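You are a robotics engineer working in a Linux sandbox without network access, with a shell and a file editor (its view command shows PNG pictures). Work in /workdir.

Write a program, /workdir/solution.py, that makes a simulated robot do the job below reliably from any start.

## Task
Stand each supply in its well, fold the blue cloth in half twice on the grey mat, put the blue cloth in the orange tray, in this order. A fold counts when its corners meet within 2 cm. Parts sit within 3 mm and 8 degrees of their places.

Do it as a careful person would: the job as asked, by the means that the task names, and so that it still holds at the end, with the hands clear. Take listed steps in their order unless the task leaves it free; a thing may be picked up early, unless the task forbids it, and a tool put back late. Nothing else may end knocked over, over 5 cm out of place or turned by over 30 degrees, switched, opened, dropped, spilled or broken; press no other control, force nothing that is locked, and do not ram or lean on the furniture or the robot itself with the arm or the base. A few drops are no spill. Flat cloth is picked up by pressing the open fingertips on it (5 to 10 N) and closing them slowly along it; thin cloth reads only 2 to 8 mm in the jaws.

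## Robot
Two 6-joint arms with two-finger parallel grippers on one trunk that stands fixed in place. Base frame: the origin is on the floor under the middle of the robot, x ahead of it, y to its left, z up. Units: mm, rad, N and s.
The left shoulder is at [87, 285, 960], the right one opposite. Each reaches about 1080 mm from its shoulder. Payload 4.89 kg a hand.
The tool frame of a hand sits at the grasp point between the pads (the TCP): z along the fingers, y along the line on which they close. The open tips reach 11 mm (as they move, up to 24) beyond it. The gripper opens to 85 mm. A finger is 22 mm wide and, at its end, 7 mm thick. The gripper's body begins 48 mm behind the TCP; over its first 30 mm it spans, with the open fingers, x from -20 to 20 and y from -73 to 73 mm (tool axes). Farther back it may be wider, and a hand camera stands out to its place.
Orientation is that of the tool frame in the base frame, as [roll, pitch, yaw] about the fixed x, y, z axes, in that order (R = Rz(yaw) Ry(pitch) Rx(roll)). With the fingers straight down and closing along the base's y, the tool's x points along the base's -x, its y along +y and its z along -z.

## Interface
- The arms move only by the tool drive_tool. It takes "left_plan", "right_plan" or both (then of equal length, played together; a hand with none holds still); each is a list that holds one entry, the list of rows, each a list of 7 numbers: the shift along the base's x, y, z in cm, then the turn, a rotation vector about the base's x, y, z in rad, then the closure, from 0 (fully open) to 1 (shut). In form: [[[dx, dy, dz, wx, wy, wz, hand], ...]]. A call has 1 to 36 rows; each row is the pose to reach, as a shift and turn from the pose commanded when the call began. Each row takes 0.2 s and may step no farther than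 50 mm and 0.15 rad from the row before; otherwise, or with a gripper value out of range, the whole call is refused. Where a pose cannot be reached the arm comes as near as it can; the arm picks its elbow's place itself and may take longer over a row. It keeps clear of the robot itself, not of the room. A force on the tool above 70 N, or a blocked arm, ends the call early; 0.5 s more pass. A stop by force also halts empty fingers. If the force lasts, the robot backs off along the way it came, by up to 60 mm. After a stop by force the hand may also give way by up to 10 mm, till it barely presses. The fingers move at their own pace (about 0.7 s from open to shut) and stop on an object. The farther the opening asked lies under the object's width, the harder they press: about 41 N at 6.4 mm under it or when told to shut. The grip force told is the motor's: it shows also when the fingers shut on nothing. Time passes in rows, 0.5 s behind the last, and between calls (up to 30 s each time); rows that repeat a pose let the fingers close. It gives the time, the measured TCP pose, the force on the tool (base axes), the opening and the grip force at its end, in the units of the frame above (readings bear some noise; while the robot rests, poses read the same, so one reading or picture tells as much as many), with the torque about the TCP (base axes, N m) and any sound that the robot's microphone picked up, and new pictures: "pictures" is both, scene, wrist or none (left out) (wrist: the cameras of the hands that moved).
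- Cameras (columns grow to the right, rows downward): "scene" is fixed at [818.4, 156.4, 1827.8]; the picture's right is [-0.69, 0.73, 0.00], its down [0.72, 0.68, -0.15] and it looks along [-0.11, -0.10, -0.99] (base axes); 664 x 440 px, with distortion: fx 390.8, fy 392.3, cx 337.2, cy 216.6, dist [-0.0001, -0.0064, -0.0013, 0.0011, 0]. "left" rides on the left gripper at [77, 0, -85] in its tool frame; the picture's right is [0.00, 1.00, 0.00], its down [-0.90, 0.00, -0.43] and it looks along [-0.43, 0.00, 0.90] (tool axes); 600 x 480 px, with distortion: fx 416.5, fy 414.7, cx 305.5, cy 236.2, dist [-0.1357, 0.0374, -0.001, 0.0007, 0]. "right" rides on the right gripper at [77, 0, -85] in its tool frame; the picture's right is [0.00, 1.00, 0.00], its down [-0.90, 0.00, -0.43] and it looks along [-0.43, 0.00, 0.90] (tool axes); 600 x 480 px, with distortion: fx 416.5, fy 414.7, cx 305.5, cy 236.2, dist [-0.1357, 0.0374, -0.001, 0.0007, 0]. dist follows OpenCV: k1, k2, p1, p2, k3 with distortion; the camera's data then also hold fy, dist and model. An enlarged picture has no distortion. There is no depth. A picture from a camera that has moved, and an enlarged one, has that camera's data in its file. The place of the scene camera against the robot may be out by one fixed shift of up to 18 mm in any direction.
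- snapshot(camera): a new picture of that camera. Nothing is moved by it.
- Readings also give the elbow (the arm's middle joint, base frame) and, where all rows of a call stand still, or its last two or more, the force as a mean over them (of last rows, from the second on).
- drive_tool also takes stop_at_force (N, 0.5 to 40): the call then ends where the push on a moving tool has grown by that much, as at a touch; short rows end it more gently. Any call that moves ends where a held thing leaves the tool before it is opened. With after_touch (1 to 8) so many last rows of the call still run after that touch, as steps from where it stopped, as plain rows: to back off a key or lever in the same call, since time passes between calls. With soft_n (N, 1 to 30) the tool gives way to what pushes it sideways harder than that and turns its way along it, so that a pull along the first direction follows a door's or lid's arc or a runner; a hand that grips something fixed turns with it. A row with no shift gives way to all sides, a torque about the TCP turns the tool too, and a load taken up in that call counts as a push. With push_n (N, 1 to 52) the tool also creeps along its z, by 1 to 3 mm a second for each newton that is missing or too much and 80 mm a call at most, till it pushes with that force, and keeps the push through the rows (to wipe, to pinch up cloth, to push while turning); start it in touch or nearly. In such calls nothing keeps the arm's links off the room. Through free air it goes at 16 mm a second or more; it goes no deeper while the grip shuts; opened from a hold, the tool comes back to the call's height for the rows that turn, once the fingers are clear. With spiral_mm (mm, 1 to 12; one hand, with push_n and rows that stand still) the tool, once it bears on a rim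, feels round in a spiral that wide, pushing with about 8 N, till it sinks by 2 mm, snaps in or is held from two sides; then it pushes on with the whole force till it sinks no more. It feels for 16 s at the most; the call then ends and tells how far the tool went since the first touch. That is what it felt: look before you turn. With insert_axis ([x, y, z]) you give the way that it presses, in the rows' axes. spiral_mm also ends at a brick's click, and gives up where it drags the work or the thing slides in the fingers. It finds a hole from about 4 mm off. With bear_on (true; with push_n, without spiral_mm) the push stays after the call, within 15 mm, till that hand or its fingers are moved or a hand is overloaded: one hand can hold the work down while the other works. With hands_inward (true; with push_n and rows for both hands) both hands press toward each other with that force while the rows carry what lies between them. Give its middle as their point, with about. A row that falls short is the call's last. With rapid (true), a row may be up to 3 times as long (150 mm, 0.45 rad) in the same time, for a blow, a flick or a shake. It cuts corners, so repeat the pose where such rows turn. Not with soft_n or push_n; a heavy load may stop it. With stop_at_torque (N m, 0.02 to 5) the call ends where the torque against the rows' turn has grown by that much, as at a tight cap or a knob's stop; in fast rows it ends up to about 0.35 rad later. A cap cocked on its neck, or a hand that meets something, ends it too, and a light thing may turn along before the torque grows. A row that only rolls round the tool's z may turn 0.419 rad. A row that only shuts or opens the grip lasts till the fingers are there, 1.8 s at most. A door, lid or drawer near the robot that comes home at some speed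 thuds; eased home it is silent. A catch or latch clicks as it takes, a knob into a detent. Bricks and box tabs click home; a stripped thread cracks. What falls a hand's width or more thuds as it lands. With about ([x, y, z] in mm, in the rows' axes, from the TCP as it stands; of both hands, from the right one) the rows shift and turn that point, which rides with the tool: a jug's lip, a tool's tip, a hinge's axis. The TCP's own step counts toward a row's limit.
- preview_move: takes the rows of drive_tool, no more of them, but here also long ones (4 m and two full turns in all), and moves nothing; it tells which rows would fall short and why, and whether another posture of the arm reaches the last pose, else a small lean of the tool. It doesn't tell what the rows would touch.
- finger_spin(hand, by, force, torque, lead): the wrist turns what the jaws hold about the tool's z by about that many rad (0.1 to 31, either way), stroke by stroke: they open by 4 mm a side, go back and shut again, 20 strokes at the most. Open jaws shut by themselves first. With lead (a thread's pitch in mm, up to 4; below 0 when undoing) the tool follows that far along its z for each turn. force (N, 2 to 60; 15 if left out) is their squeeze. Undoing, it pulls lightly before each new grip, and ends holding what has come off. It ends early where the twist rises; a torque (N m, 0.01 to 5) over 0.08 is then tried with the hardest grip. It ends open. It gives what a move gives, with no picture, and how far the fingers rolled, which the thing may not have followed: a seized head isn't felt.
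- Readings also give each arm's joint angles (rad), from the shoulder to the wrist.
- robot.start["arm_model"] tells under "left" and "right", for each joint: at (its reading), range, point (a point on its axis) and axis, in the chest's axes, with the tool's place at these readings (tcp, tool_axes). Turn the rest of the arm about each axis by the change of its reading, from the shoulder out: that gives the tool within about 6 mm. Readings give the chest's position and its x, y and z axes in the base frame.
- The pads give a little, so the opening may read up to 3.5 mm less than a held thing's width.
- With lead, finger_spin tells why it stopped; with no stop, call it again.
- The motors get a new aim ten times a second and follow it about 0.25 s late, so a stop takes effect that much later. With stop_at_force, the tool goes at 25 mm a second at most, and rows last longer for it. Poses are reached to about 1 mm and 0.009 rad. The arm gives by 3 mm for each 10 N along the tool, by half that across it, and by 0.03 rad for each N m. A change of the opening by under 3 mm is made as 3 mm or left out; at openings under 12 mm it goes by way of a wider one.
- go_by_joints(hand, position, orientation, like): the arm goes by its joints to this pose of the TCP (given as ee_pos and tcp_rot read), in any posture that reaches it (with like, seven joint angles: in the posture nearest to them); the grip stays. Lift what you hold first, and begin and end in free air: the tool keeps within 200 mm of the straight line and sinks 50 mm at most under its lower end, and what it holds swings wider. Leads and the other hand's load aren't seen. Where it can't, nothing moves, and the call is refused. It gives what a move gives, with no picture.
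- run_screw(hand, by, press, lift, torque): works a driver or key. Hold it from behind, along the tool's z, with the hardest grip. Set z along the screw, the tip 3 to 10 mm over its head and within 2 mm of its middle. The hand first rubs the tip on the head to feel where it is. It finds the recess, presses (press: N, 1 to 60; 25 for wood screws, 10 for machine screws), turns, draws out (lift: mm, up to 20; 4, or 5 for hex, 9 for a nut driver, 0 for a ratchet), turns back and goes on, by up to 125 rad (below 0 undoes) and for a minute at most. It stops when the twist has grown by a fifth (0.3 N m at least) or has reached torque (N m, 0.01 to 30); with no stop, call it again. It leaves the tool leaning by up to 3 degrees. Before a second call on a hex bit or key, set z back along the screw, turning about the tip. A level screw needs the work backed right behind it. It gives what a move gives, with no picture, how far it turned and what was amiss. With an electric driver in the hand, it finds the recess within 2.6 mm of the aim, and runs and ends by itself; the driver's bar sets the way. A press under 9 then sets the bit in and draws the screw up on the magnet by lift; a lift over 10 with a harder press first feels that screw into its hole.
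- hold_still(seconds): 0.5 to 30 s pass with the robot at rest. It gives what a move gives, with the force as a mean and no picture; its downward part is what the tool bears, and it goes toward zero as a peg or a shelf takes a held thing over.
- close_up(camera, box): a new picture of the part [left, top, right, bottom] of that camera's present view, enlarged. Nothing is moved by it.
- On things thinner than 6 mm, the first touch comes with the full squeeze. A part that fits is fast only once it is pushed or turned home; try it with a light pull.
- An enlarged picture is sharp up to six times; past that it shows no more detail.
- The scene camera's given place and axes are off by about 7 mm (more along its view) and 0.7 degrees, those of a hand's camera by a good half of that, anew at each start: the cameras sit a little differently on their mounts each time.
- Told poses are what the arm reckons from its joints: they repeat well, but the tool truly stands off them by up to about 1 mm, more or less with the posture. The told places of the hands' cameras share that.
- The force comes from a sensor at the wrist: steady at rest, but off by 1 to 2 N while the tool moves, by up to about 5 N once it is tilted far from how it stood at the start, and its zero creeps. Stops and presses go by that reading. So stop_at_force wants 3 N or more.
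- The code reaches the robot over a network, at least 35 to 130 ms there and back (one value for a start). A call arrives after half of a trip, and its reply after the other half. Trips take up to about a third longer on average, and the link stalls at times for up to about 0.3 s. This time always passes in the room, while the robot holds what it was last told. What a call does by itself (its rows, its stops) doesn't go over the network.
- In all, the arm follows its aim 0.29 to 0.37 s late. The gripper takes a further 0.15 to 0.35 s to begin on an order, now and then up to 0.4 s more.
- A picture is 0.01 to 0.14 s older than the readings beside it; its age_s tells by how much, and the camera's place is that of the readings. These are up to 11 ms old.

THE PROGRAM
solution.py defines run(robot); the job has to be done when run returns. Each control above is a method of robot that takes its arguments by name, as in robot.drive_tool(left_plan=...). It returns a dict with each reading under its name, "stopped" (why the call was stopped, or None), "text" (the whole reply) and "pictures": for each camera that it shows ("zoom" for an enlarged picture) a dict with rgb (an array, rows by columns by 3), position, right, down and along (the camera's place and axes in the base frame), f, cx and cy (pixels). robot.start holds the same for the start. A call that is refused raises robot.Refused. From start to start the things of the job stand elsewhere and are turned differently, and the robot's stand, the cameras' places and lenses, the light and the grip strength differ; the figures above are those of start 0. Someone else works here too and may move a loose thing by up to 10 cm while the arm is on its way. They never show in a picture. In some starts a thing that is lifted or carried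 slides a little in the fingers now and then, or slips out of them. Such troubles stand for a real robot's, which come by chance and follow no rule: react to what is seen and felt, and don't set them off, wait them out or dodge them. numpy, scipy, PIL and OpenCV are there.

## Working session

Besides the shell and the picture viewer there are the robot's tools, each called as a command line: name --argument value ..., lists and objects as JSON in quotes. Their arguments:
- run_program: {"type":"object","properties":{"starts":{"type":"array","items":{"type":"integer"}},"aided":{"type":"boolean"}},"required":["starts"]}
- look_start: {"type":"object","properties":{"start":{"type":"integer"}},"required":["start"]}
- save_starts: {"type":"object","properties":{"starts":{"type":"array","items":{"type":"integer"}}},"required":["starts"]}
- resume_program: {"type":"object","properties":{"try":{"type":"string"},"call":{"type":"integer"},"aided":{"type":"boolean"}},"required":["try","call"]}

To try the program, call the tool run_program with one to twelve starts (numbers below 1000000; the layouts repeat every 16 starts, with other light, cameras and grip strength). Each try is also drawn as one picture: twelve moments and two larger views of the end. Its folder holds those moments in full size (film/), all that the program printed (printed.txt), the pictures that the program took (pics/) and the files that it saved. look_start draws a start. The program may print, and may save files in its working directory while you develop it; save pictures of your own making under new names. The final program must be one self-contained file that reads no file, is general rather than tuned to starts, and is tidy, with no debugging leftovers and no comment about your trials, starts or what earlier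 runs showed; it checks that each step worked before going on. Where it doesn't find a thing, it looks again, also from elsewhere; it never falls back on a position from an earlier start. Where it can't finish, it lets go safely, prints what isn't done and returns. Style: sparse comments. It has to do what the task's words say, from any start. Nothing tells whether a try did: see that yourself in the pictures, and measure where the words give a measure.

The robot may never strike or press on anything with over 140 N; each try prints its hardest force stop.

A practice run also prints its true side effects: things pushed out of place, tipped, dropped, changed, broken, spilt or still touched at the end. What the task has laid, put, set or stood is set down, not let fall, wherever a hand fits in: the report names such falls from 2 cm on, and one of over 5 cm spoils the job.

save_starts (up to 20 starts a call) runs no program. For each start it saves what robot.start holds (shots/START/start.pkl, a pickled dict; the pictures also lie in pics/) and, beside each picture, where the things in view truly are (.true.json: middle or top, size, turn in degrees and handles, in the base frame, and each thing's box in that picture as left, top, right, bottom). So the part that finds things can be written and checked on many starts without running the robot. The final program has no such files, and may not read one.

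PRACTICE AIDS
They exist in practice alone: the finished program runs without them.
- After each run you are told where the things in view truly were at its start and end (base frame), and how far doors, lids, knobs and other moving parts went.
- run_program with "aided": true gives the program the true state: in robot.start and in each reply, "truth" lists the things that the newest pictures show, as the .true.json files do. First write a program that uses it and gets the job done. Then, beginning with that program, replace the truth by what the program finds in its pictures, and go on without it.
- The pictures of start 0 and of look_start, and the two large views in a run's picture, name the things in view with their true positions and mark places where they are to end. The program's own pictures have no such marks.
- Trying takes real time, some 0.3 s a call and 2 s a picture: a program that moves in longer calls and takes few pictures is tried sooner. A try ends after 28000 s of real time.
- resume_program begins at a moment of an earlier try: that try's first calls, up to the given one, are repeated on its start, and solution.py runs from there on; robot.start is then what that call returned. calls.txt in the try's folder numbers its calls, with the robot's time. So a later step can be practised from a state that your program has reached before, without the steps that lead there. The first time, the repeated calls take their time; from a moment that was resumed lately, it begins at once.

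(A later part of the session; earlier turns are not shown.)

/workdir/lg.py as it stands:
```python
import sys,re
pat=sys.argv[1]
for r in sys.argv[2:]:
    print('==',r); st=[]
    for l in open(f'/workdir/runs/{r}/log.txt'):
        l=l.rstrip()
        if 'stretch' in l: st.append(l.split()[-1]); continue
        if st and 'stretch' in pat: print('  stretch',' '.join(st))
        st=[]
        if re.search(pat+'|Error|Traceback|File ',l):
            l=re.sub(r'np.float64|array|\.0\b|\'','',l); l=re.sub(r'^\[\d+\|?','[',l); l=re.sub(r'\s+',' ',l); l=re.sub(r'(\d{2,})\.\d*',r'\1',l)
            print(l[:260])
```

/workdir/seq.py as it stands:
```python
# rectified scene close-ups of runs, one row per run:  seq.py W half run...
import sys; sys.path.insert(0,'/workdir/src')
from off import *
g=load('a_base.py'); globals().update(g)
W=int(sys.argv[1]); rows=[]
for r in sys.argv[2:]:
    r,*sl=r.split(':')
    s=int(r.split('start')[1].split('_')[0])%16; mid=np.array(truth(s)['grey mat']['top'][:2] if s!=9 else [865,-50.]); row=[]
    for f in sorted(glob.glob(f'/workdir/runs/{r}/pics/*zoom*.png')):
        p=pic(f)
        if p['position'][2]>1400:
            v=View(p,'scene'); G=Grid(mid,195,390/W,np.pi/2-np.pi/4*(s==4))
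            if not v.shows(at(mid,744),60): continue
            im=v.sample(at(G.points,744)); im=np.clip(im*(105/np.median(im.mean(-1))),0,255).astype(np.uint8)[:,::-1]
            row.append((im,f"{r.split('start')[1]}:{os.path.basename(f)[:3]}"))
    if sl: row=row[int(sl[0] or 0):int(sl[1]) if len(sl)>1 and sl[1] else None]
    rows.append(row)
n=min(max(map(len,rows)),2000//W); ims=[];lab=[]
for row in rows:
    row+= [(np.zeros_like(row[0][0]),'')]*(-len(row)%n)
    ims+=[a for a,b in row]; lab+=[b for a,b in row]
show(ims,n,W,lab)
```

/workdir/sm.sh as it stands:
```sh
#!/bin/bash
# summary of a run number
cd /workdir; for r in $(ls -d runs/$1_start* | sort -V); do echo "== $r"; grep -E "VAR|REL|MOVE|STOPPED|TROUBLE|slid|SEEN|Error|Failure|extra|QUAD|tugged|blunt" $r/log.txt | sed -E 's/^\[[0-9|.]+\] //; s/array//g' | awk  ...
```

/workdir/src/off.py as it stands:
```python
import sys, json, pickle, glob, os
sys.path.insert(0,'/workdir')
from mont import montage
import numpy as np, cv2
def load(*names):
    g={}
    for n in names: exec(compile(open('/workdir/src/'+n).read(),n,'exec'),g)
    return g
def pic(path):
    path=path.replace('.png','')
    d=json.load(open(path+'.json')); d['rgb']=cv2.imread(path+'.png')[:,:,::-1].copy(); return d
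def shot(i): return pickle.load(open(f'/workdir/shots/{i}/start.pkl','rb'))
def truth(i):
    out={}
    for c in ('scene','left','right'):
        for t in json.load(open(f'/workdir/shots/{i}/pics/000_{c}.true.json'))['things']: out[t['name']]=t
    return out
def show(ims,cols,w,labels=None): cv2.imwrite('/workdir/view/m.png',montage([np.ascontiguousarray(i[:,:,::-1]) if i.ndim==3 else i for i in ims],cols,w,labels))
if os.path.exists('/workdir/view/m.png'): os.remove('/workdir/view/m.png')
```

run_program --starts '[1,2,3,4,5,7,8,10,11,12,14,15]' --aided true

```text
start 1: the program ran to its end; ended at 230 s after 86 calls; force stops 0; side effects: none; picture: runs/033_start1/film.png
truly, at the start (base frame, mm): glue stick middle [794.0, 115.0, 784.0], turned 122.0 degrees; small alcohol bottle middle [672.0, 215.0, 792.0], turned 138.0 degrees; grease pot middle [664.0, 287.0, 768.0], turned -35.0 degrees; dust brush middle [751.0, 188.0, 779.0], turned -66.0 degrees; scouring block middle [697.0, 140.0, 770.0], turned 72.0 degrees; blue cloth middle [818.0, -71.0, 761.0], its own corners [[837.0, 34.0, 743.0], [848.0, -62.0, 743.0], [885.0, -140.0, 743.0], [724.0, -72.0, 743.0]], 30% lying open; grey mat top [815.0, -100.0, 742.0], turned -90.0 degrees; care tray top [800.0, -420.0, 744.0], turned -90.0 degrees; orange tray middle [800.0, -420.0, 751.0], turned -90.0 degrees
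truly, at the end (base frame, mm): glue stick middle [794.0, 115.0, 784.0], turned 122.0 degrees; small alcohol bottle middle [672.0, 215.0, 792.0], turned 138.0 degrees; dust brush middle [751.0, 188.0, 779.0], turned -66.0 degrees; scouring block middle [697.0, 140.0, 770.0], turned 72.0 degrees; blue cloth middle [782.0, -125.0, 745.0], its own corners [[683.0, -183.0, 743.0], [667.0, -47.0, 743.0], [890.0, 1.0, 752.0], [901.0, -252.0, 743.0]], 81% lying open; grey mat top [815.0, -100.0, 742.0], turned -90.0 degrees; care tray top [800.0, -420.0, 744.0], turned -90.0 degrees

start 2: the program ran to its end; ended at 195 s after 86 calls; force stops 0; side effects: none; picture: runs/033_start2/film.png
truly, at the start (base frame, mm): glue stick middle [742.0, 267.0, 784.0], turned -133.0 degrees; small alcohol bottle middle [747.0, 171.0, 792.0], turned 13.0 degrees; grease pot middle [691.0, 213.0, 768.0], turned 10.0 degrees; dust brush middle [749.0, 341.0, 779.0], turned -82.0 degrees; scouring block middle [667.0, 461.0, 770.0], turned -125.0 degrees; blue cloth middle [765.0, -79.0, 760.0], its own corners [[751.0, 22.0, 743.0], [792.0, -55.0, 743.0], [854.0, -129.0, 743.0], [676.0, -105.0, 743.0]], 30% lying open; grey mat top [815.0, -50.0, 742.0], turned -90.0 degrees; care tray top [800.0, -370.0, 744.0], turned -90.0 degrees; orange tray middle [800.0, -370.0, 751.0], turned -90.0 degrees
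truly, at the end (base frame, mm): glue stick middle [742.0, 267.0, 784.0], turned -133.0 degrees; small alcohol bottle middle [747.0, 171.0, 792.0], turned 13.0 degrees; grease pot middle [691.0, 213.0, 768.0], turned 10.0 degrees; scouring block middle [667.0, 461.0, 770.0], turned -125.0 degrees; blue cloth middle [808.0, -51.0, 746.0], its own corners [[930.0, 29.0, 747.0], [922.0, -173.0, 744.0], [707.0, -184.0, 748.0], [710.0, 51.0, 743.0]], 82% lying open; grey mat top [815.0, -50.0, 742.0], turned -90.0 degrees; care tray top [800.0, -370.0, 744.0], turned -90.0 degrees; orange tray middle [800.0, -370.0, 751.0], turned -90.0 degrees

start 3: the program ran to its end; ended at 261 s after 121 calls; force stops 0; side effects: none; picture: runs/033_start3/film.png
truly, at the start (base frame, mm): glue stick middle [828.0, 563.0, 784.0], turned 91.0 degrees; small alcohol bottle middle [681.0, 275.0, 792.0], turned -94.0 degrees; grease pot middle [685.0, 467.0, 768.0], turned -75.0 degrees; dust brush middle [654.0, 393.0, 779.0], turned -100.0 degrees; scouring block middle [707.0, 333.0, 770.0], turned 101.0 degrees; blue cloth middle [755.0, 26.0, 760.0], its own corners [[741.0, 140.0, 744.0], [780.0, 48.0, 743.0], [845.0, -38.0, 743.0], [661.0, 13.0, 743.0]], 30% lying open; grey mat top [815.0, 50.0, 742.0], turned -90.0 degrees; care tray top [800.0, -270.0, 744.0], turned -90.0 degrees; orange tray middle [800.0, -270.0, 751.0], turned -90.0 degrees
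truly, at the end (base frame, mm): glue stick middle [828.0, 563.0, 784.0], turned 91.0 degrees; small alcohol bottle middle [681.0, 275.0, 792.0], turned -94.0 degrees; grease pot middle [685.0, 467.0, 768.0], turned -75.0 degrees; dust brush middle [654.0, 393.0, 779.0], turned -100.0 degrees; scouring block middle [707.0, 333.0, 770.0], turned 101.0 degrees; blue cloth middle [835.0, 59.0, 752.0], its own corners [[771.0, -26.0, 743.0], [771.0, 131.0, 748.0], [768.0, 133.0, 743.0], [771.0, -7.0, 762.0]], 32% lying open; grey mat top [815.0, 50.0, 742.0], turned -90.0 degrees; care tray top [800.0, -270.0, 744.0], turned -90.0 degrees; orange tray middle [800.0, -270.0, 751.0], turned -90.0 degrees

start 4: the program ran to its end; ended at 181 s after 80 calls; force stops 0; side effects: none; picture: runs/033_start4/film.png
truly, at the start (base frame, mm): glue stick middle [947.0, -231.0, 784.0], turned -8.0 degrees; small alcohol bottle middle [741.0, -318.0, 792.0], turned -26.0 degrees; grease pot middle [693.0, -275.0, 768.0], turned 82.0 degrees; dust brush middle [826.0, -261.0, 779.0], turned -168.0 degrees; scouring block middle [874.0, -82.0, 770.0], turned -144.0 degrees; blue cloth middle [601.0, -594.0, 759.0], its own corners [[692.0, -513.0, 743.0], [635.0, -599.0, 743.0], [606.0, -702.0, 746.0], [533.0, -524.0, 743.0]], 33% lying open; grey mat top [576.0, -576.0, 742.0], turned -135.0 degrees; care tray top [339.0, -792.0, 744.0], turned -135.0 degrees; orange tray middle [339.0, -792.0, 751.0], turned -135.0 degrees
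truly, at the end (base frame, mm): glue stick middle [947.0, -231.0, 784.0], turned -8.0 degrees; small alcohol bottle middle [741.0, -318.0, 792.0], turned -26.0 degrees; grease pot middle [693.0, -275.0, 768.0], turned 82.0 degrees; dust brush middle [826.0, -261.0, 779.0], turned -168.0 degrees; scouring block middle [874.0, -82.0, 770.0], turned -144.0 degrees; blue cloth middle [548.0, -505.0, 749.0], its own corners [[457.0, -399.0, 753.0], [674.0, -513.0, 743.0], [681.0, -524.0, 743.0], [456.0, -433.0, 741.0]], 46% lying open; grey mat top [576.0, -576.0, 742.0], turned -135.0 degrees; care tray top [339.0, -792.0, 744.0], turned -135.0 degrees; orange tray middle [339.0, -792.0, 751.0], turned -135.0 degrees

start 5: the program ran to its end; ended at 241 s after 120 calls; force stops 0; side effects: none; picture: runs/033_start5/film.png
truly, at the start (base frame, mm): glue stick middle [771.0, 306.0, 784.0], turned 52.0 degrees; small alcohol bottle middle [735.0, 197.0, 793.0], turned -2.0 degrees; grease pot middle [708.0, 483.0, 768.0], turned -30.0 degrees; dust brush middle [827.0, 461.0, 779.0], turned -52.0 degrees; scouring block middle [696.0, 377.0, 770.0], turned 158.0 degrees; blue cloth middle [908.0, -4.0, 760.0], its own corners [[872.0, 100.0, 743.0], [911.0, 12.0, 743.0], [1003.0, -34.0, 743.0], [819.0, -42.0, 743.0]], 31% lying open; grey mat top [865.0, 0.0, 742.0], turned -90.0 degrees; care tray top [850.0, -320.0, 744.0], turned -90.0 degrees
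truly, at the end (base frame, mm): glue stick middle [771.0, 306.0, 784.0], turned 52.0 degrees; small alcohol bottle middle [735.0, 197.0, 793.0], turned -2.0 degrees; grease pot middle [708.0, 483.0, 768.0], turned -30.0 degrees; dust brush middle [827.0, 461.0, 779.0], turned -52.0 degrees; scouring block middle [696.0, 377.0, 770.0], turned 158.0 degrees; blue cloth middle [849.0, 18.0, 752.0], its own corners [[836.0, -85.0, 755.0], [835.0, -87.0, 743.0], [840.0, -80.0, 743.0], [878.0, 92.0, 745.0]], 27% lying open; grey mat top [865.0, 0.0, 742.0], turned -90.0 degrees; care tray top [850.0, -320.0, 744.0], turned -90.0 degrees; orange tray middle [850.0, -320.0, 751.0], turned -90.0 degrees

start 7: the program ran to its end; ended at 218 s after 101 calls; force stops 0; side effects: none; picture: runs/033_start7/film.png
truly, at the start (base frame, mm): glue stick middle [852.0, 297.0, 784.0], turned 159.0 degrees; small alcohol bottle middle [743.0, 312.0, 792.0], turned 167.0 degrees; grease pot middle [729.0, 189.0, 768.0], turned 4.0 degrees; dust brush middle [691.0, 273.0, 779.0], turned -114.0 degrees; scouring block middle [757.0, 388.0, 770.0], turned 93.0 degrees; blue cloth middle [865.0, -102.0, 759.0], its own corners [[881.0, 14.0, 744.0], [892.0, -81.0, 743.0], [944.0, -158.0, 743.0], [764.0, -114.0, 743.0]], 32% lying open; grey mat top [865.0, -100.0, 742.0], turned -90.0 degrees; care tray top [850.0, -420.0, 744.0], turned -90.0 degrees; orange tray middle [850.0, -420.0, 751.0], turned -90.0 degrees
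truly, at the end (base frame, mm): glue stick middle [852.0, 297.0, 784.0], turned 159.0 degrees; small alcohol bottle middle [743.0, 312.0, 792.0], turned 167.0 degrees; grease pot middle [729.0, 189.0, 768.0], turned 4.0 degrees; dust brush middle [691.0, 273.0, 779.0], turned -114.0 degrees; scouring block middle [757.0, 388.0, 770.0], turned 93.0 degrees; blue cloth middle [867.0, -95.0, 753.0], its own corners [[797.0, -28.0, 750.0], [893.0, -65.0, 743.0], [799.0, -16.0, 746.0], [789.0, -35.0, 745.0]], 28% lying open; grey mat top [865.0, -100.0, 742.0], turned -90.0 degrees; care tray top [850.0, -420.0, 744.0], turned -90.0 degrees; orange tray middle [850.0, -420.0, 751.0], turned -90.0 degrees

start 8: the program ran to its end; ended at 365 s after 173 calls; force stops 0; side effects: none; picture: runs/033_start8/film.png
truly, at the start (base frame, mm): glue stick middle [632.0, 152.0, 784.0], turned -168.0 degrees; small alcohol bottle middle [697.0, 156.0, 792.0], turned -67.0 degrees; grease pot middle [731.0, 69.0, 768.0], turned 19.0 degrees; dust brush middle [758.0, 304.0, 779.0], turned -116.0 degrees; scouring block middle [786.0, 423.0, 770.0], turned -149.0 degrees; blue cloth middle [814.0, -185.0, 757.0], its own corners [[901.0, -93.0, 744.0], [843.0, -170.0, 743.0], [870.0, -285.0, 743.0], [706.0, -166.0, 743.0]], 36% lying open; grey mat top [815.0, -150.0, 742.0], turned -90.0 degrees; care tray top [800.0, -470.0, 744.0], turned -90.0 degrees
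truly, at the end (base frame, mm): glue stick middle [632.0, 152.0, 784.0], turned -168.0 degrees; small alcohol bottle middle [697.0, 156.0, 792.0], turned -67.0 degrees; grease pot middle [731.0, 69.0, 768.0], turned 19.0 degrees; dust brush middle [758.0, 304.0, 779.0], turned -116.0 degrees; scouring block middle [786.0, 423.0, 770.0], turned -149.0 degrees; blue cloth middle [827.0, -421.0, 755.0], its own corners [[797.0, -362.0, 752.0], [777.0, -503.0, 750.0], [756.0, -532.0, 747.0], [787.0, -360.0, 758.0]], 33% lying open; grey mat top [815.0, -150.0, 742.0], turned -90.0 degrees; care tray top [800.0, -470.0, 744.0], turned -90.0 degrees; orange tray middle [800.0, -470.0, 751.0], turned -90.0 degrees

start 10: the program ran to its end; ended at 274 s after 123 calls; force stops 0; side effects: none; picture: runs/033_start10/film.png
truly, at the start (base frame, mm): glue stick middle [764.0, 356.0, 784.0], turned 42.0 degrees; small alcohol bottle middle [638.0, 215.0, 792.0], turned 168.0 degrees; grease pot middle [759.0, 126.0, 768.0], turned -16.0 degrees; dust brush middle [695.0, 297.0, 779.0], turned -116.0 degrees; scouring block middle [721.0, 222.0, 770.0], turned -77.0 degrees; blue cloth middle [815.0, -89.0, 758.0], its own corners [[831.0, 24.0, 743.0], [843.0, -72.0, 743.0], [884.0, -160.0, 743.0], [717.0, -87.0, 743.0]], 33% lying open; grey mat top [815.0, -100.0, 742.0], turned -90.0 degrees; care tray top [800.0, -420.0, 744.0], turned -90.0 degrees; orange tray middle [800.0, -420.0, 751.0], turned -90.0 degrees
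truly, at the end (base frame, mm): glue stick middle [764.0, 356.0, 784.0], turned 42.0 degrees; small alcohol bottle middle [638.0, 215.0, 792.0], turned 168.0 degrees; grease pot middle [759.0, 126.0, 768.0], turned -16.0 degrees; dust brush middle [695.0, 297.0, 779.0], turned -116.0 degrees; scouring block middle [721.0, 222.0, 770.0], turned -77.0 degrees; blue cloth middle [841.0, -95.0, 747.0], its own corners [[725.0, -90.0, 745.0], [846.0, -51.0, 744.0], [835.0, -55.0, 743.0], [713.0, -88.0, 746.0]], 40% lying open; grey mat top [815.0, -100.0, 742.0], turned -90.0 degrees; care tray top [800.0, -420.0, 744.0], turned -90.0 degrees; orange tray middle [800.0, -420.0, 751.0], turned -90.0 degrees

start 11: the program ran to its end; ended at 311 s after 153 calls; force stops 0; side effects: none; picture: runs/033_start11/film.png
truly, at the start (base frame, mm): glue stick middle [798.0, 350.0, 784.0], turned 110.0 degrees; small alcohol bottle middle [763.0, 197.0, 792.0], turned 157.0 degrees; grease pot middle [651.0, 201.0, 768.0], turned 49.0 degrees; dust brush middle [636.0, 254.0, 779.0], turned -105.0 degrees; scouring block middle [670.0, 357.0, 770.0], turned 136.0 degrees; blue cloth middle [866.0, -179.0, 760.0], its own corners [[856.0, -70.0, 752.0], [832.0, -152.0, 743.0], [940.0, -272.0, 753.0], [782.0, -162.0, 743.0]], 34% lying open; grey mat top [815.0, -150.0, 742.0], turned -90.0 degrees; care tray top [800.0, -470.0, 744.0], turned -90.0 degrees; orange tray middle [800.0, -470.0, 751.0], turned -90.0 degrees
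truly, at the end (base frame, mm): glue stick middle [798.0, 350.0, 784.0], turned 110.0 degrees; small alcohol bottle middle [763.0, 197.0, 792.0], turned 157.0 degrees; grease pot middle [651.0, 201.0, 768.0], turned 49.0 degrees; dust brush middle [636.0, 254.0, 779.0], turned -105.0 degrees; scouring block middle [670.0, 357.0, 770.0], turned 136.0 degrees; blue cloth middle [805.0, -480.0, 756.0], its own corners [[842.0, -544.0, 747.0], [882.0, -506.0, 749.0], [870.0, -537.0, 747.0], [855.0, -547.0, 745.0]], 25% lying open; grey mat top [815.0, -150.0, 742.0], turned -90.0 degrees; care tray top [800.0, -470.0, 744.0], turned -90.0 degrees; orange tray middle [800.0, -470.0, 751.0], turned -90.0 degrees; safety goggles middle [1170.0, -650.0, 777.0], turned -110.0 degrees

start 12: the program ran to its end; ended at 309 s after 132 calls; force stops 0; side effects: none; picture: runs/033_start12/film.png
truly, at the start (base frame, mm): glue stick middle [800.0, 135.0, 784.0], turned 30.0 degrees; small alcohol bottle middle [643.0, 396.0, 792.0], turned 21.0 degrees; grease pot middle [646.0, 139.0, 768.0], turned 72.0 degrees; dust brush middle [682.0, 239.0, 779.0], turned -82.0 degrees; scouring block middle [676.0, 301.0, 770.0], turned 171.0 degrees; blue cloth middle [771.0, -165.0, 759.0], its own corners [[789.0, -45.0, 744.0], [797.0, -149.0, 743.0], [852.0, -239.0, 743.0], [670.0, -167.0, 743.0]], 34% lying open; grey mat top [815.0, -150.0, 742.0], turned -90.0 degrees; care tray top [800.0, -470.0, 744.0], turned -90.0 degrees; orange tray middle [800.0, -470.0, 751.0], turned -90.0 degrees
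truly, at the end (base frame, mm): glue stick middle [800.0, 135.0, 784.0], turned 30.0 degrees; small alcohol bottle middle [643.0, 396.0, 792.0], turned 21.0 degrees; grease pot middle [646.0, 139.0, 768.0], turned 72.0 degrees; dust brush middle [682.0, 239.0, 779.0], turned -82.0 degrees; scouring block middle [676.0, 301.0, 770.0], turned 171.0 degrees; blue cloth middle [760.0, -430.0, 756.0], its own corners [[760.0, -369.0, 741.0], [833.0, -493.0, 745.0], [813.0, -510.0, 747.0], [699.0, -391.0, 744.0]], 42% lying open; grey mat top [815.0, -150.0, 742.0], turned -90.0 degrees; care tray top [800.0, -470.0, 744.0], turned -90.0 degrees; orange tray middle [800.0, -470.0, 751.0], turned -90.0 degrees; safety goggles middle [1170.0, -650.0, 777.0], turned -110.0 degrees

start 14: the program ran to its end; ended at 218 s after 95 calls; force stops 0; side effects: none; picture: runs/033_start14/film.png
truly, at the start (base frame, mm): glue stick middle [708.0, 268.0, 784.0], turned 149.0 degrees; small alcohol bottle middle [743.0, 350.0, 792.0], turned 128.0 degrees; grease pot middle [633.0, 201.0, 768.0], turned 135.0 degrees; dust brush middle [754.0, 402.0, 779.0], turned -92.0 degrees; scouring block middle [638.0, 325.0, 770.0], turned -11.0 degrees; blue cloth middle [827.0, 24.0, 760.0], its own corners [[838.0, 137.0, 744.0], [839.0, 51.0, 743.0], [913.0, -40.0, 743.0], [756.0, -18.0, 743.0]], 33% lying open; grey mat top [815.0, 0.0, 742.0], turned -90.0 degrees; care tray top [800.0, -320.0, 744.0], turned -90.0 degrees; orange tray middle [800.0, -320.0, 751.0], turned -90.0 degrees
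truly, at the end (base frame, mm): glue stick middle [708.0, 268.0, 784.0], turned 149.0 degrees; small alcohol bottle middle [743.0, 350.0, 792.0], turned 128.0 degrees; grease pot middle [633.0, 201.0, 768.0], turned 135.0 degrees; scouring block middle [638.0, 325.0, 770.0], turned -11.0 degrees; blue cloth middle [798.0, 39.0, 749.0], its own corners [[747.0, 124.0, 746.0], [727.0, -41.0, 743.0], [772.0, 123.0, 759.0], [741.0, 119.0, 747.0]], 34% lying open; grey mat top [815.0, 0.0, 742.0], turned -90.0 degrees; care tray top [800.0, -320.0, 744.0], turned -90.0 degrees

start 15: the program ran to its end; ended at 215 s after 102 calls; force stops 0; side effects: none; picture: runs/033_start15/film.png
truly, at the start (base frame, mm): glue stick middle [806.0, 561.0, 784.0], turned 32.0 degrees; small alcohol bottle middle [760.0, 321.0, 792.0], turned 116.0 degrees; grease pot middle [662.0, 326.0, 768.0], turned -140.0 degrees; dust brush middle [734.0, 387.0, 779.0], turned -81.0 degrees; scouring block middle [724.0, 594.0, 770.0], turned 3.0 degrees; blue cloth middle [800.0, 70.0, 760.0], its own corners [[870.0, 169.0, 743.0], [819.0, 89.0, 743.0], [870.0, -8.0, 743.0], [696.0, 70.0, 743.0]], 34% lying open; grey mat top [815.0, 50.0, 742.0], turned -90.0 degrees; care tray top [800.0, -270.0, 744.0], turned -90.0 degrees
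truly, at the end (base frame, mm): glue stick middle [806.0, 561.0, 784.0], turned 32.0 degrees; small alcohol bottle middle [760.0, 321.0, 792.0], turned 116.0 degrees; grease pot middle [662.0, 326.0, 768.0], turned -140.0 degrees; dust brush middle [734.0, 387.0, 779.0], turned -81.0 degrees; scouring block middle [724.0, 594.0, 770.0], turned 3.0 degrees; blue cloth middle [818.0, 54.0, 754.0], its own corners [[773.0, 13.0, 766.0], [742.0, 1.0, 750.0], [735.0, -15.0, 748.0], [866.0, 65.0, 743.0]], 25% lying open; grey mat top [815.0, 50.0, 742.0], turned -90.0 degrees; care tray top [800.0, -270.0, 744.0], turned -90.0 degrees; orange tray middle [800.0, -270.0, 751.0], turned -90.0 degrees
```

```bash
cd /workdir && ./sm.sh 033
```

```text
== runs/033_start1
VAR 32
(0.3) S (0.3) S e-16 (0.68) S (0.69) S e9 (0.69) S e1 (0.8) QUAD [216 228 246 222.] [309 334.] TUG (0.81) 
== runs/033_start2
VAR 32
(0.3) S e-15 (0.67) S e-11 (0.83) QUAD [237 246 245 222.] [326 345.] TUG (0.86) QUAD [242 243 250 226.] [335 345.] TUG (0.86) QUAD [243 242 252 228.] [338 344.] TUG (0.86) QUAD [243 242 253 228.] [339 344.] TUG (0.86) 
== runs/033_start3
VAR 32
(0.3) S e-7 (0.81) QUAD [258 217 202 224.] [328 307.] TUG (0.9) QUAD [258 252 234 224.] [340 344.] TUG (0.96) QUAD [257 251 227 244.] [347 345.] TUG (0.97) QUAD [256 252 235 244.] [349 349.] TUG (0.98) blunt [6 2 2 1.] 1.01 (0.52) REL F1 5 130 2|-0 -124 0|-2 -130 0|-2 123 0  0.52 gaps 254 253 10 6 260 247
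(0.27) REL F2 3 -5 15|6 -4 1|7 -8 0|-16 18 18  0.27 gaps 14 39 30 5 16 35
REL pat 4 -7 11|6 -3 1|7 -7 0|-17 18 18  0.27 gaps 11 39 34 5 11 35
(0.27) REL D 59 60 1|-52 -52 5|-51 -56 0|45 48 22  0.31 gaps 158 143 28 6 160 140
REL pat 59 60 0|-52 -51 5|-51 -55 0|45 46 19  0.32 gaps 157 141 27 6 159 139
(0.32) 
== runs/033_start4
VAR 48
(0.33) slide (0.33) D (0.49) slide (0.47) D (0.39) D (0.43) slide (0.46) 
== runs/033_start5
VAR 48
(0.31) slide (0.33) S e-5 (0.93) QUAD [245 256 231 249.] [358 335.] TUG (0.97) QUAD [241 254 255 252.] [360 348.] TUG (0.99) QUAD [253 253 253 250.] [362 351.] TUG (1.0) QUAD [254 255 256 254.] [361 359.] blunt [3 2 3 2.] 1.03 (0.52) REL F1 -4 127 1|8 -124 0|4 -127 1|-9 124 0  0.52 gaps 251 251 6 5 254 249
(0.28) REL F2 9 -12 11|15 -6 0|13 -9 0|-37 27 15  0.28 gaps 14 63 61 4 12 63
REL pat 11 -12 5|14 -5 0|12 -9 0|-37 27 15  0.28 gaps 9 63 62 4 6 62
(0.28) REL B 44 -11 25|49 -11 6|41 -12 9|-133 33 3  0.27 gaps 20 180 184 9 16 187
REL pat 45 -11 12|47 -12 0|40 -7 0|-132 31 2  0.27 gaps 12 176 182 9 14 184
(0.27) 
== runs/033_start7
VAR 48
(0.32) S e-5 (0.94) QUAD [232 243 255 243.] [337 351.] TUG (0.98) QUAD [254 246 254 246.] [349 358.] TUG (0.99) QUAD [256 250 255 248.] [354 360.] blunt [3 1 5 2.] 1.03 (0.52) REL F1 1 -128 0|-4 121 0|-1 132 3|4 -124 0  0.52 gaps 249 256 5 12 260 245
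(0.28) REL F2 -9 -4 18|0 -2 0|9 4 3|0 2 12  0.28 gaps 20 12 13 11 24 13
REL pat -6 -2 13|-1 -3 0|7 2 3|-0 2 8  0.28 gaps 14 9 9 10 17 9
(0.28) REL D 19 10 13|-69 -32 0|29 2 11|22 19 8  0.27 gaps 99 19 10 104 13 104
REL pat 22 10 7|-72 -32 0|29 0 3|22 21 2  0.28 gaps 103 21 12 106 13 108
(0.28) 
== runs/033_start8
VAR 32
(0.36) S (0.34) S e-17 (0.83) QUAD [219 213 252 227.] [337 305.] TUG (0.91) QUAD [242 225 249 254.] [330 355.] TUG (0.9) QUAD [240 232 247 252.] [335 351.] TUG (0.98) QUAD [250 246 254 254.] [359 351.] TUG (0.99) (0.51) REL F1 -1 -130 0|-10 124 3|8 131 0|4 -125 1  0.51 gaps 254 256 7 20 261 249
(0.28) REL F2 8 -8 0|-15 4 10|-0 7 20|8 -3 1  0.28 gaps 28 23 5 18 27 26
REL pat 6 -7 0|-17 5 10|5 4 12|6 -2 0  0.28 gaps 28 13 5 22 16 26
(0.28) REL A 3 -8 1|-15 7 8|10 6 20|3 -4 0  0.28 gaps 24 23 4 28 25 23
REL pat 1 -9 0|-18 7 6|11 4 14|5 -3 0  0.28 gaps 25 17 7 30 22 25
(0.28) REL B 10 -2 2|-31 1 24|14 1 31|8 -1 8  0.26 gaps 47 24 6 46 29 42
REL pat 6 0 0|-29 7 11|16 2 9|6 -10 1  0.27 gaps 37 18 10 45 14 40
(0.27) REL C -67 -42 9|47 43 8|82 49 5|-62 -50 14  0.33 gaps 143 175 11 35 175 144
REL pat -67 -42 9|47 43 7|82 49 4|-62 -51 15  0.33 gaps 142 175 12 36 175 144

== runs/033_start10
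VAR 32
(0.33) S e-9 (0.84) QUAD [223 245 249 187.] [319 318.] TUG (0.88) QUAD [233 245 253 210.] [334 331.] TUG (0.9) QUAD [238 243 250 231.] [332 349.] TUG (0.98) QUAD [253 257 257 228.] [358 344.] TUG (0.95) blunt [1 3 6 1.] 0.98 (0.51) REL F1 -2 -130 0|-5 126 2|2 128 6|4 -124 0  0.51 gaps 255 253 8 9 258 250
(0.28) REL F2 -12 -9 25|-0 3 1|8 3 2|5 2 11  0.28 gaps 29 10 25 8 33 11
REL pat -4 -4 14|-3 1 0|5 2 1|2 0 6  0.28 gaps 15 6 11 8 17 8
(0.28) REL C 54 21 2|-66 -21 1|-55 -17 0|67 17 4  0.4 gaps 127 127 14 12 115 138
REL pat 55 19 2|-66 -20 1|-55 -16 0|67 17 3  0.4 gaps 127 126 12 12 115 138
(0.4) 
== runs/033_start11
VAR 32
(0.34) S e-4 (0.9) QUAD [221 223 259 235.] [329 334.] TUG (0.94) QUAD [240 234 255 247.] [338 352.] TUG (0.97) QUAD [244 249 253 254.] [363 343.] TUG (1.0) QUAD [251 254 254 257.] [361 358.] blunt [2 4 3 5.] 1.04 (0.52) REL F1 -1 -130 0|-4 124 0|1 130 0|4 -124 2  0.52 gaps 253 254 7 8 260 248
(0.29) REL F2 6 -17 0|-10 25 5|-2 0 18|5 -9 0  0.29 gaps 45 21 8 29 26 37
REL pat 5 -16 0|-11 26 6|2 -2 12|5 -8 0  0.29 gaps 45 14 8 31 19 38
(0.29) REL D 3 -15 7|-8 28 3|3 -4 21|2 -10 15  0.28 gaps 45 9 9 38 18 41
REL pat 1 -18 6|-9 28 3|5 0 8|3 -10 6  0.29 gaps 47 10 8 32 19 40
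(0.29) REL A -8 -21 10|1 27 14|10 6 24|-4 -12 6  0.28 gaps 48 28 11 25 35 39
REL pat -11 -22 6|1 28 10|14 5 10|-4 -11 3  0.28 gaps 51 25 13 26 37 39
(0.28) REL B -6 -20 14|-6 31 8|11 2 12|0 -13 6  0.23 gaps 52 19 13 34 28 44
REL pat -7 -22 4|-6 33 6|8 3 4|4 -15 2  0.25 gaps 55 18 13 33 29 49

== runs/033_start12
VAR 48
(0.34) S e-9 (0.89) QUAD [238 243 255 245.] [335 359.] TUG (0.98) QUAD [255 252 255 255.] [362 357.] blunt [ 4 10  4  7.] 1.01 (0.52) REL F1 9 -124 0|-42 107 0|22 132 7|11 -115 1  0.52 gaps 237 246 10 68 256 228
(0.28) REL F2 7 -11 0|-10 19 14|2 -5 3|1 -4 1  0.28 gaps 37 2 9 29 8 29
REL pat 6 -11 0|-10 19 13|4 -4 2|1 -4 1  0.28 gaps 36 3 9 29 8 28
(0.28) REL A 7 -13 0|-0 20 22|7 -5 23|-14 -3 4  0.27 gaps 40 28 24 26 24 32
REL pat 9 -11 0|-2 18 18|14 -1 4|-20 -7 1  0.28 gaps 36 35 29 28 12 36
(0.28) REL B 11 5 7|11 9 11|6 -9 7|-28 -5 16  0.22 gaps 6 35 41 19 15 42
REL pat 3 2 0|11 17 0|17 -8 0|-31 -11 7  0.25 gaps 17 49 37 26 17 51
(0.25) REL C -62 39 -2|79 3 2|72 -23 7|-89 -19 1  0.42 gaps 145 161 64 27 148 169
REL pat -62 39 -2|77 3 2|75 -23 4|-90 -19 1  0.42 gaps 144 165 65 26 151 168

== runs/033_start14
VAR 48
(0.33) S e-9 (0.72) S e-22 (0.9) QUAD [232 241 252 247.] [356 330.] TUG (0.98) QUAD [249 252 258 255.] [354 363.] TUG (0.99) QUAD [251 252 258 256.] [358 361.] blunt [1 9 7 7.] 1.02 (0.49) REL F1 -11 -122 16|-1 117 8|10 126 5|2 -121 13  0.49 gaps 239 247 13 15 249 238
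(0.34) REL F2 34 -31 5|-74 95 0|6 -41 24|35 -23 6  0.34 gaps 166 39 9 160 35 161
REL pat 32 -29 3|-77 97 0|14 -47 16|32 -21 4  0.34 gaps 166 33 8 171 28 161
(0.34) 
== runs/033_start15
VAR 48
(0.34) S e-8 (0.91) QUAD [220 231 254 248.] [337 335.] TUG (0.95) QUAD [236 243 254 250.] [345 350.] TUG (0.99) QUAD [256 249 252 251.] [353 359.] blunt [2 4 1 1.] 1.02 (0.5) REL F1 11 122 0|13 114 1|7 -134 6|-31 -102 0  0.5 gaps 8 50 228 248 256 220
(0.28) REL F2 -11 5 21|13 -4 17|27 1 0|-28 -3 0  0.28 gaps 25 55 29 23 43 44
REL pat -11 4 21|14 -4 10|27 4 1|-29 -4 0  0.28 gaps 29 56 29 18 43 44
(0.28) REL D 7 -2 24|35 -14 11|53 -10 7|-95 27 0  0.25 gaps 33 153 109 19 50 137
REL pat 6 -2 23|37 -15 7|53 -9 5|-96 27 0  0.25 gaps 37 154 109 18 51 140
(0.25) 
```

```bash
cd /workdir && python3 seq.py 220 033_start1 033_start2 033_start3:0:9 033_start5:1:10 033_start11:0:9 033_start12:0:9 033_start14:0:9 033_start15:0:9; python3 lg.py 'pinch|lifted|smooth|up|taut|NORE' 033_start1 033_start8 | head -30
```

```text
== 033_start1
[33] pinch: L(764 -84 746;-0.27 0.35 -0.10) F(-0.8 0.3 8.6) w0 R(860 -142 743;0.08 0.00 -0.00) F(-1.9 -0.9 7.6) w3.2 (834 37 743|849 -62 743|883 -139 767|721 -72 743, 0.25, 794)
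[34] lifted: L(763 -83 754;-0.27 0.35 -0.09) F(-0.7 -0.1 -1.3) w0 R(859 -142 752;0.08 0.00 -0.00) F(-0.2 0 -0.7) w3.2 stopped in row 2 (left hand): the held thing left the tool; the commanded pose is now the measured one (834 37 743|849 -62 743|882 -139 776|71
[59] pinch: L(852 1.4 744;-2.65 0.01 0.00) F(1.1 -1 8.1) w8.7 R(732 -93 743;-0.14 0.01 0.00) F(-1.3 1.6 7.5) w2.9 (864 22 743|831 -57 743|883 -147 766|711 -90 749, 0.26, 782)
[61] lifted: L(851 1.3 754;-2.65 0.00 0.00) F(0.2 -0.6 -1) w4.9 R(731 -94 752;-0.14 0.00 -0.00) F(0.1 0.1 -0.9) w2.9 (864 20 744|832 -57 743|884 -147 764|710 -91 758, 0.26, 789)
[71] up: L(710 62 1002;0.78 0.20 -0.20) F(0.5 -0.5 -1) w4.1 R(834 61 1002;2.35 0.15 0.26) F(-1.5 -0.4 1) w2.9 (704 38 996|720 83 850|869 46 806|847 44 1009, 0.14, 1029)
[74] taut: L(690 62 1002;0.78 0.07 -0.06) F(2.2 -1.4 -0.4) w4.1 R(854 61 1002;2.35 0.25 0.28) F(-3.4 0.4 1.8) w2.3 stopped in row 11 (right han (683 38 993|698 83 848|863 74 802|866 45 1008, 0.15, 1026)
[84] smoothed: L(693 -202 739;0.79 0.06 0.07) F(-0.1 -0.1 1.9) w54 R(849 -203 741;2.36 -0.18 0.19) F(-0.7 -0.1 1) w54 (698 -243 743|671 -55 749|847 19 749|864 -226 743, 0.68, 768)
[104] pinch: L(831 -0.9 742;-2.19 -0.00 -0.01) F(-0.9 -0.8 3.1) w18 R(665 -58 744;-0.35 0.01 -0.00) F(0.8 0.6 1.6) w20 stopped in row 13 (right hand): the held thing left the tool; the commanded pose is now the measured one (700 -246 743|682 -55 743|845 15 765
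[105] lifted: L(831 -1.7 756;-2.19 -0.00 -0.00) F(0.2 -1.4 -0.3) w2.9 R(665 -59 757;-0.35 0.01 -0.00) F(0.2 -0.1 -0.2) w0 (700 -246 743|691 -57 749|841 12 779|877 -219 743, 0.66, 779)
[130] pinch: L(675 -47 745;-0.49 0.00 -0.01) F(0.3 -0.9 8.4) w6.4 R(693 -222 743;1.91 0.00 -0.00) F(-1.3 0.7 8.1) w4.1 (698 -254 761|697 -51 743|832 30 747|865 -224 743, 0.69, 770)
[132] lifted: L(674 -46 754;-0.49 0.00 -0.00) F(-0.2 -0.7 -0.2) w3.5 R(694 -222 753;1.91 0.00 -0.00) F(-0.4 -0.3 -0.8) w4.1 (698 -254 771|696 -53 752|829 30 745|865 -224 743, 0.7, 778)
[138] up: L(707 63 1002;0.78 0.09 -0.10) F(0 -1.7 -0.3) w3.2 R(837 62 1003;2.35 0.14 0.26) F(-0.9 0 1.4) w4.1 (854 32 1015|709 81 976|702 9 832|868 44 833, 0.2, 1027)
[143] taut: L(665 64 1003;0.78 -0.00 -0.00) F(1.8 -0.4 -0.8) w3.5 R(879 62 1002;2.35 0.30 0.29) F(-3.3 0.2 1.4) w4.1 stopped in row 21 (right han (897 35 1013|701 87 986|660 33 817|904 43 829, 0.12, 1026)
[154] smoothed: L(667 -203 738;0.79 0.06 0.07) F(0.2 -2 2.6) w54 R(875 -205 738;2.35 -0.07 0.06) F(0.2 0.4 2) w54 (884 -239 750|697 -178 760|641 -57 743|897 -33 743, 0.66, 774)
[181] pinch: R(867 -55 743;0.73 -0.07 -0.06) F(-7.1 -0.1 7.8) w2.3 L(663 -66 742;-0.47 0.01 -0.00) F(6.6 0.5 9.3) w2.9 (887 -253 748|700 -182 760|646 -57 754|889 -31 745, 0.6, 782)
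[182] lifted: R(866 -55 751;0.72 -0.08 -0.06) F(-6.8 -0.7 -0.6) w2.3 L(662 -66 751;-0.47 0.01 -0.00) F(7 0.1 -0.2) w2.3 (887 -253 748|700 -182 760|644 -57 763|888 -31 753, 0.6, 785)
[189] up: R(610 -165 1003;-0.79 0.03 0.15) F(0.1 0.1 0.2) w2.3 L(606 -35 1001;-2.36 0.10 -0.08) F(0.1 -0.6 -0.3) w2.3 (643 -178 783|618 -85 812|621 -20 1012|636 -187 1010, 0.17, 1015)
[193] taut: L(606 -0 1002;-2.36 0.00 0.01) F(1.2 -3.5 -0.4) w2.3 R(610 -199 1003;-0.79 -0.07 0.06) F(0 2.7 0.2) w2.3 stopped in row 18 (left hand (626 -199 779|617 -27 811|622 14 1012|637 -220 1009, 0.17, 1016)
[202] smoothed: R(876 -197 743;-0.79 -0.06 0.06) F(0.1 0 0.8) w54 L(877 -2.7 740;-2.36 0.13 0.13) F(0 -1 0.6) w54 (665 -188 743|676 -50 743|897 10 743|885 -233 751, 0.8, 759)
== 033_start8
[25] pinch: L(745 -182 745;-0.41 0.17 -0.07) F(0.3 -0.3 8) w0 R(849 -277 742;-0.28 0.00 -0.00) F(-2 0 9.5) w2.8 (903 -101 743|843 -170 743|872 -284 747|702 -165 743, 0.3, 796)
[26] lifted: L(744 -181 753;-0.41 0.16 -0.07) F(-0.1 -0.2 -1.1) w0 R(848 -278 752;-0.28 -0.00 -0.00) F(-0.6 0.2 -0.4) w2.8 (903 -101 743|843 -170 743|871 -285 757|702 -161 743, 0.31, 796)
[53] pinch: R(877 -130 744;0.84 -0.12 -0.13) F(-1.4 1.9 8.2) w3.2 L(738 -178 745;-0.47 0.23 -0.12) F(-0.1 -2.2 7.6) w3.6 (912 -112 757|843 -181 743|853 -305 743|717 -169 767, 0.3, 780)
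[54] lifted: R(876 -131 753;0.84 -0.12 -0.14) F(-0.5 0.5 0) w3.2 L(738 -178 753;-0.47 0.23 -0.12) F(-0.6 -0.6 -0.9) w2.8 (912 -112 765|843 -181 743|854 -304 743|717 -168 775, 0.31, 784)
[60] up: R(835 -312 1004;0.78 -0.14 -0.13) F(-0.5 0.8 -0.2) w3.2 L(716 -311 1004;-0.78 0.22 -0.41) F(-0.3 -1.2 -1.4) w2.8 (871 -296 1016|852 -356 823|681 -319 785|699 -291 1021, 0.16, 1024)
[62] taut: L(695 -312 1005;-0.78 0.19 -0.38) F(1.7 -1.1 -0.8) w3.2 R(855 -312 1003;0.78 -0.07 -0.19) F(-2.9 0.7 0.2) w3.2 stopped in row 11 (left hand (891 -294 1017|876 -349 821|686 -308 783|679 -291 1023, 0.13, 1025)
[74] smoothed: R(852 -45 739;0.79 -0.06 -0.07) F(-0.3 0.2 2.3) w55 L(701 -47 742;-0.78 0.18 -0.18) F(-1 0.7 3.3) w55 (884 -2 752|892 -237 744|646 -259 743|674 -51 773, 0.81, 773)
[156] pinch: R(769 -226 743;-1.52 0.01 0.00) F(-0.3 -0.7 9.2) w2.8 L(760 -7.6 743;-1.51 0.01 0.00) F(-0.3 -2 7.1) w2.8 (869 16 745|876 -240 744|672 -256 743|650 1 743, 0.84, 757)
[157] lifted: R(769 -226 752;-1.52 0.00 0.00) F(0.2 0.6 0.3) w2.8 L(760 -7.5 753;-1.51 0.00 0.01) F(0.2 -0.4 -0.8) w2.8 (870 14 745|874 -240 744|670 -256 743|650 0 743, 0.85, 767)
```

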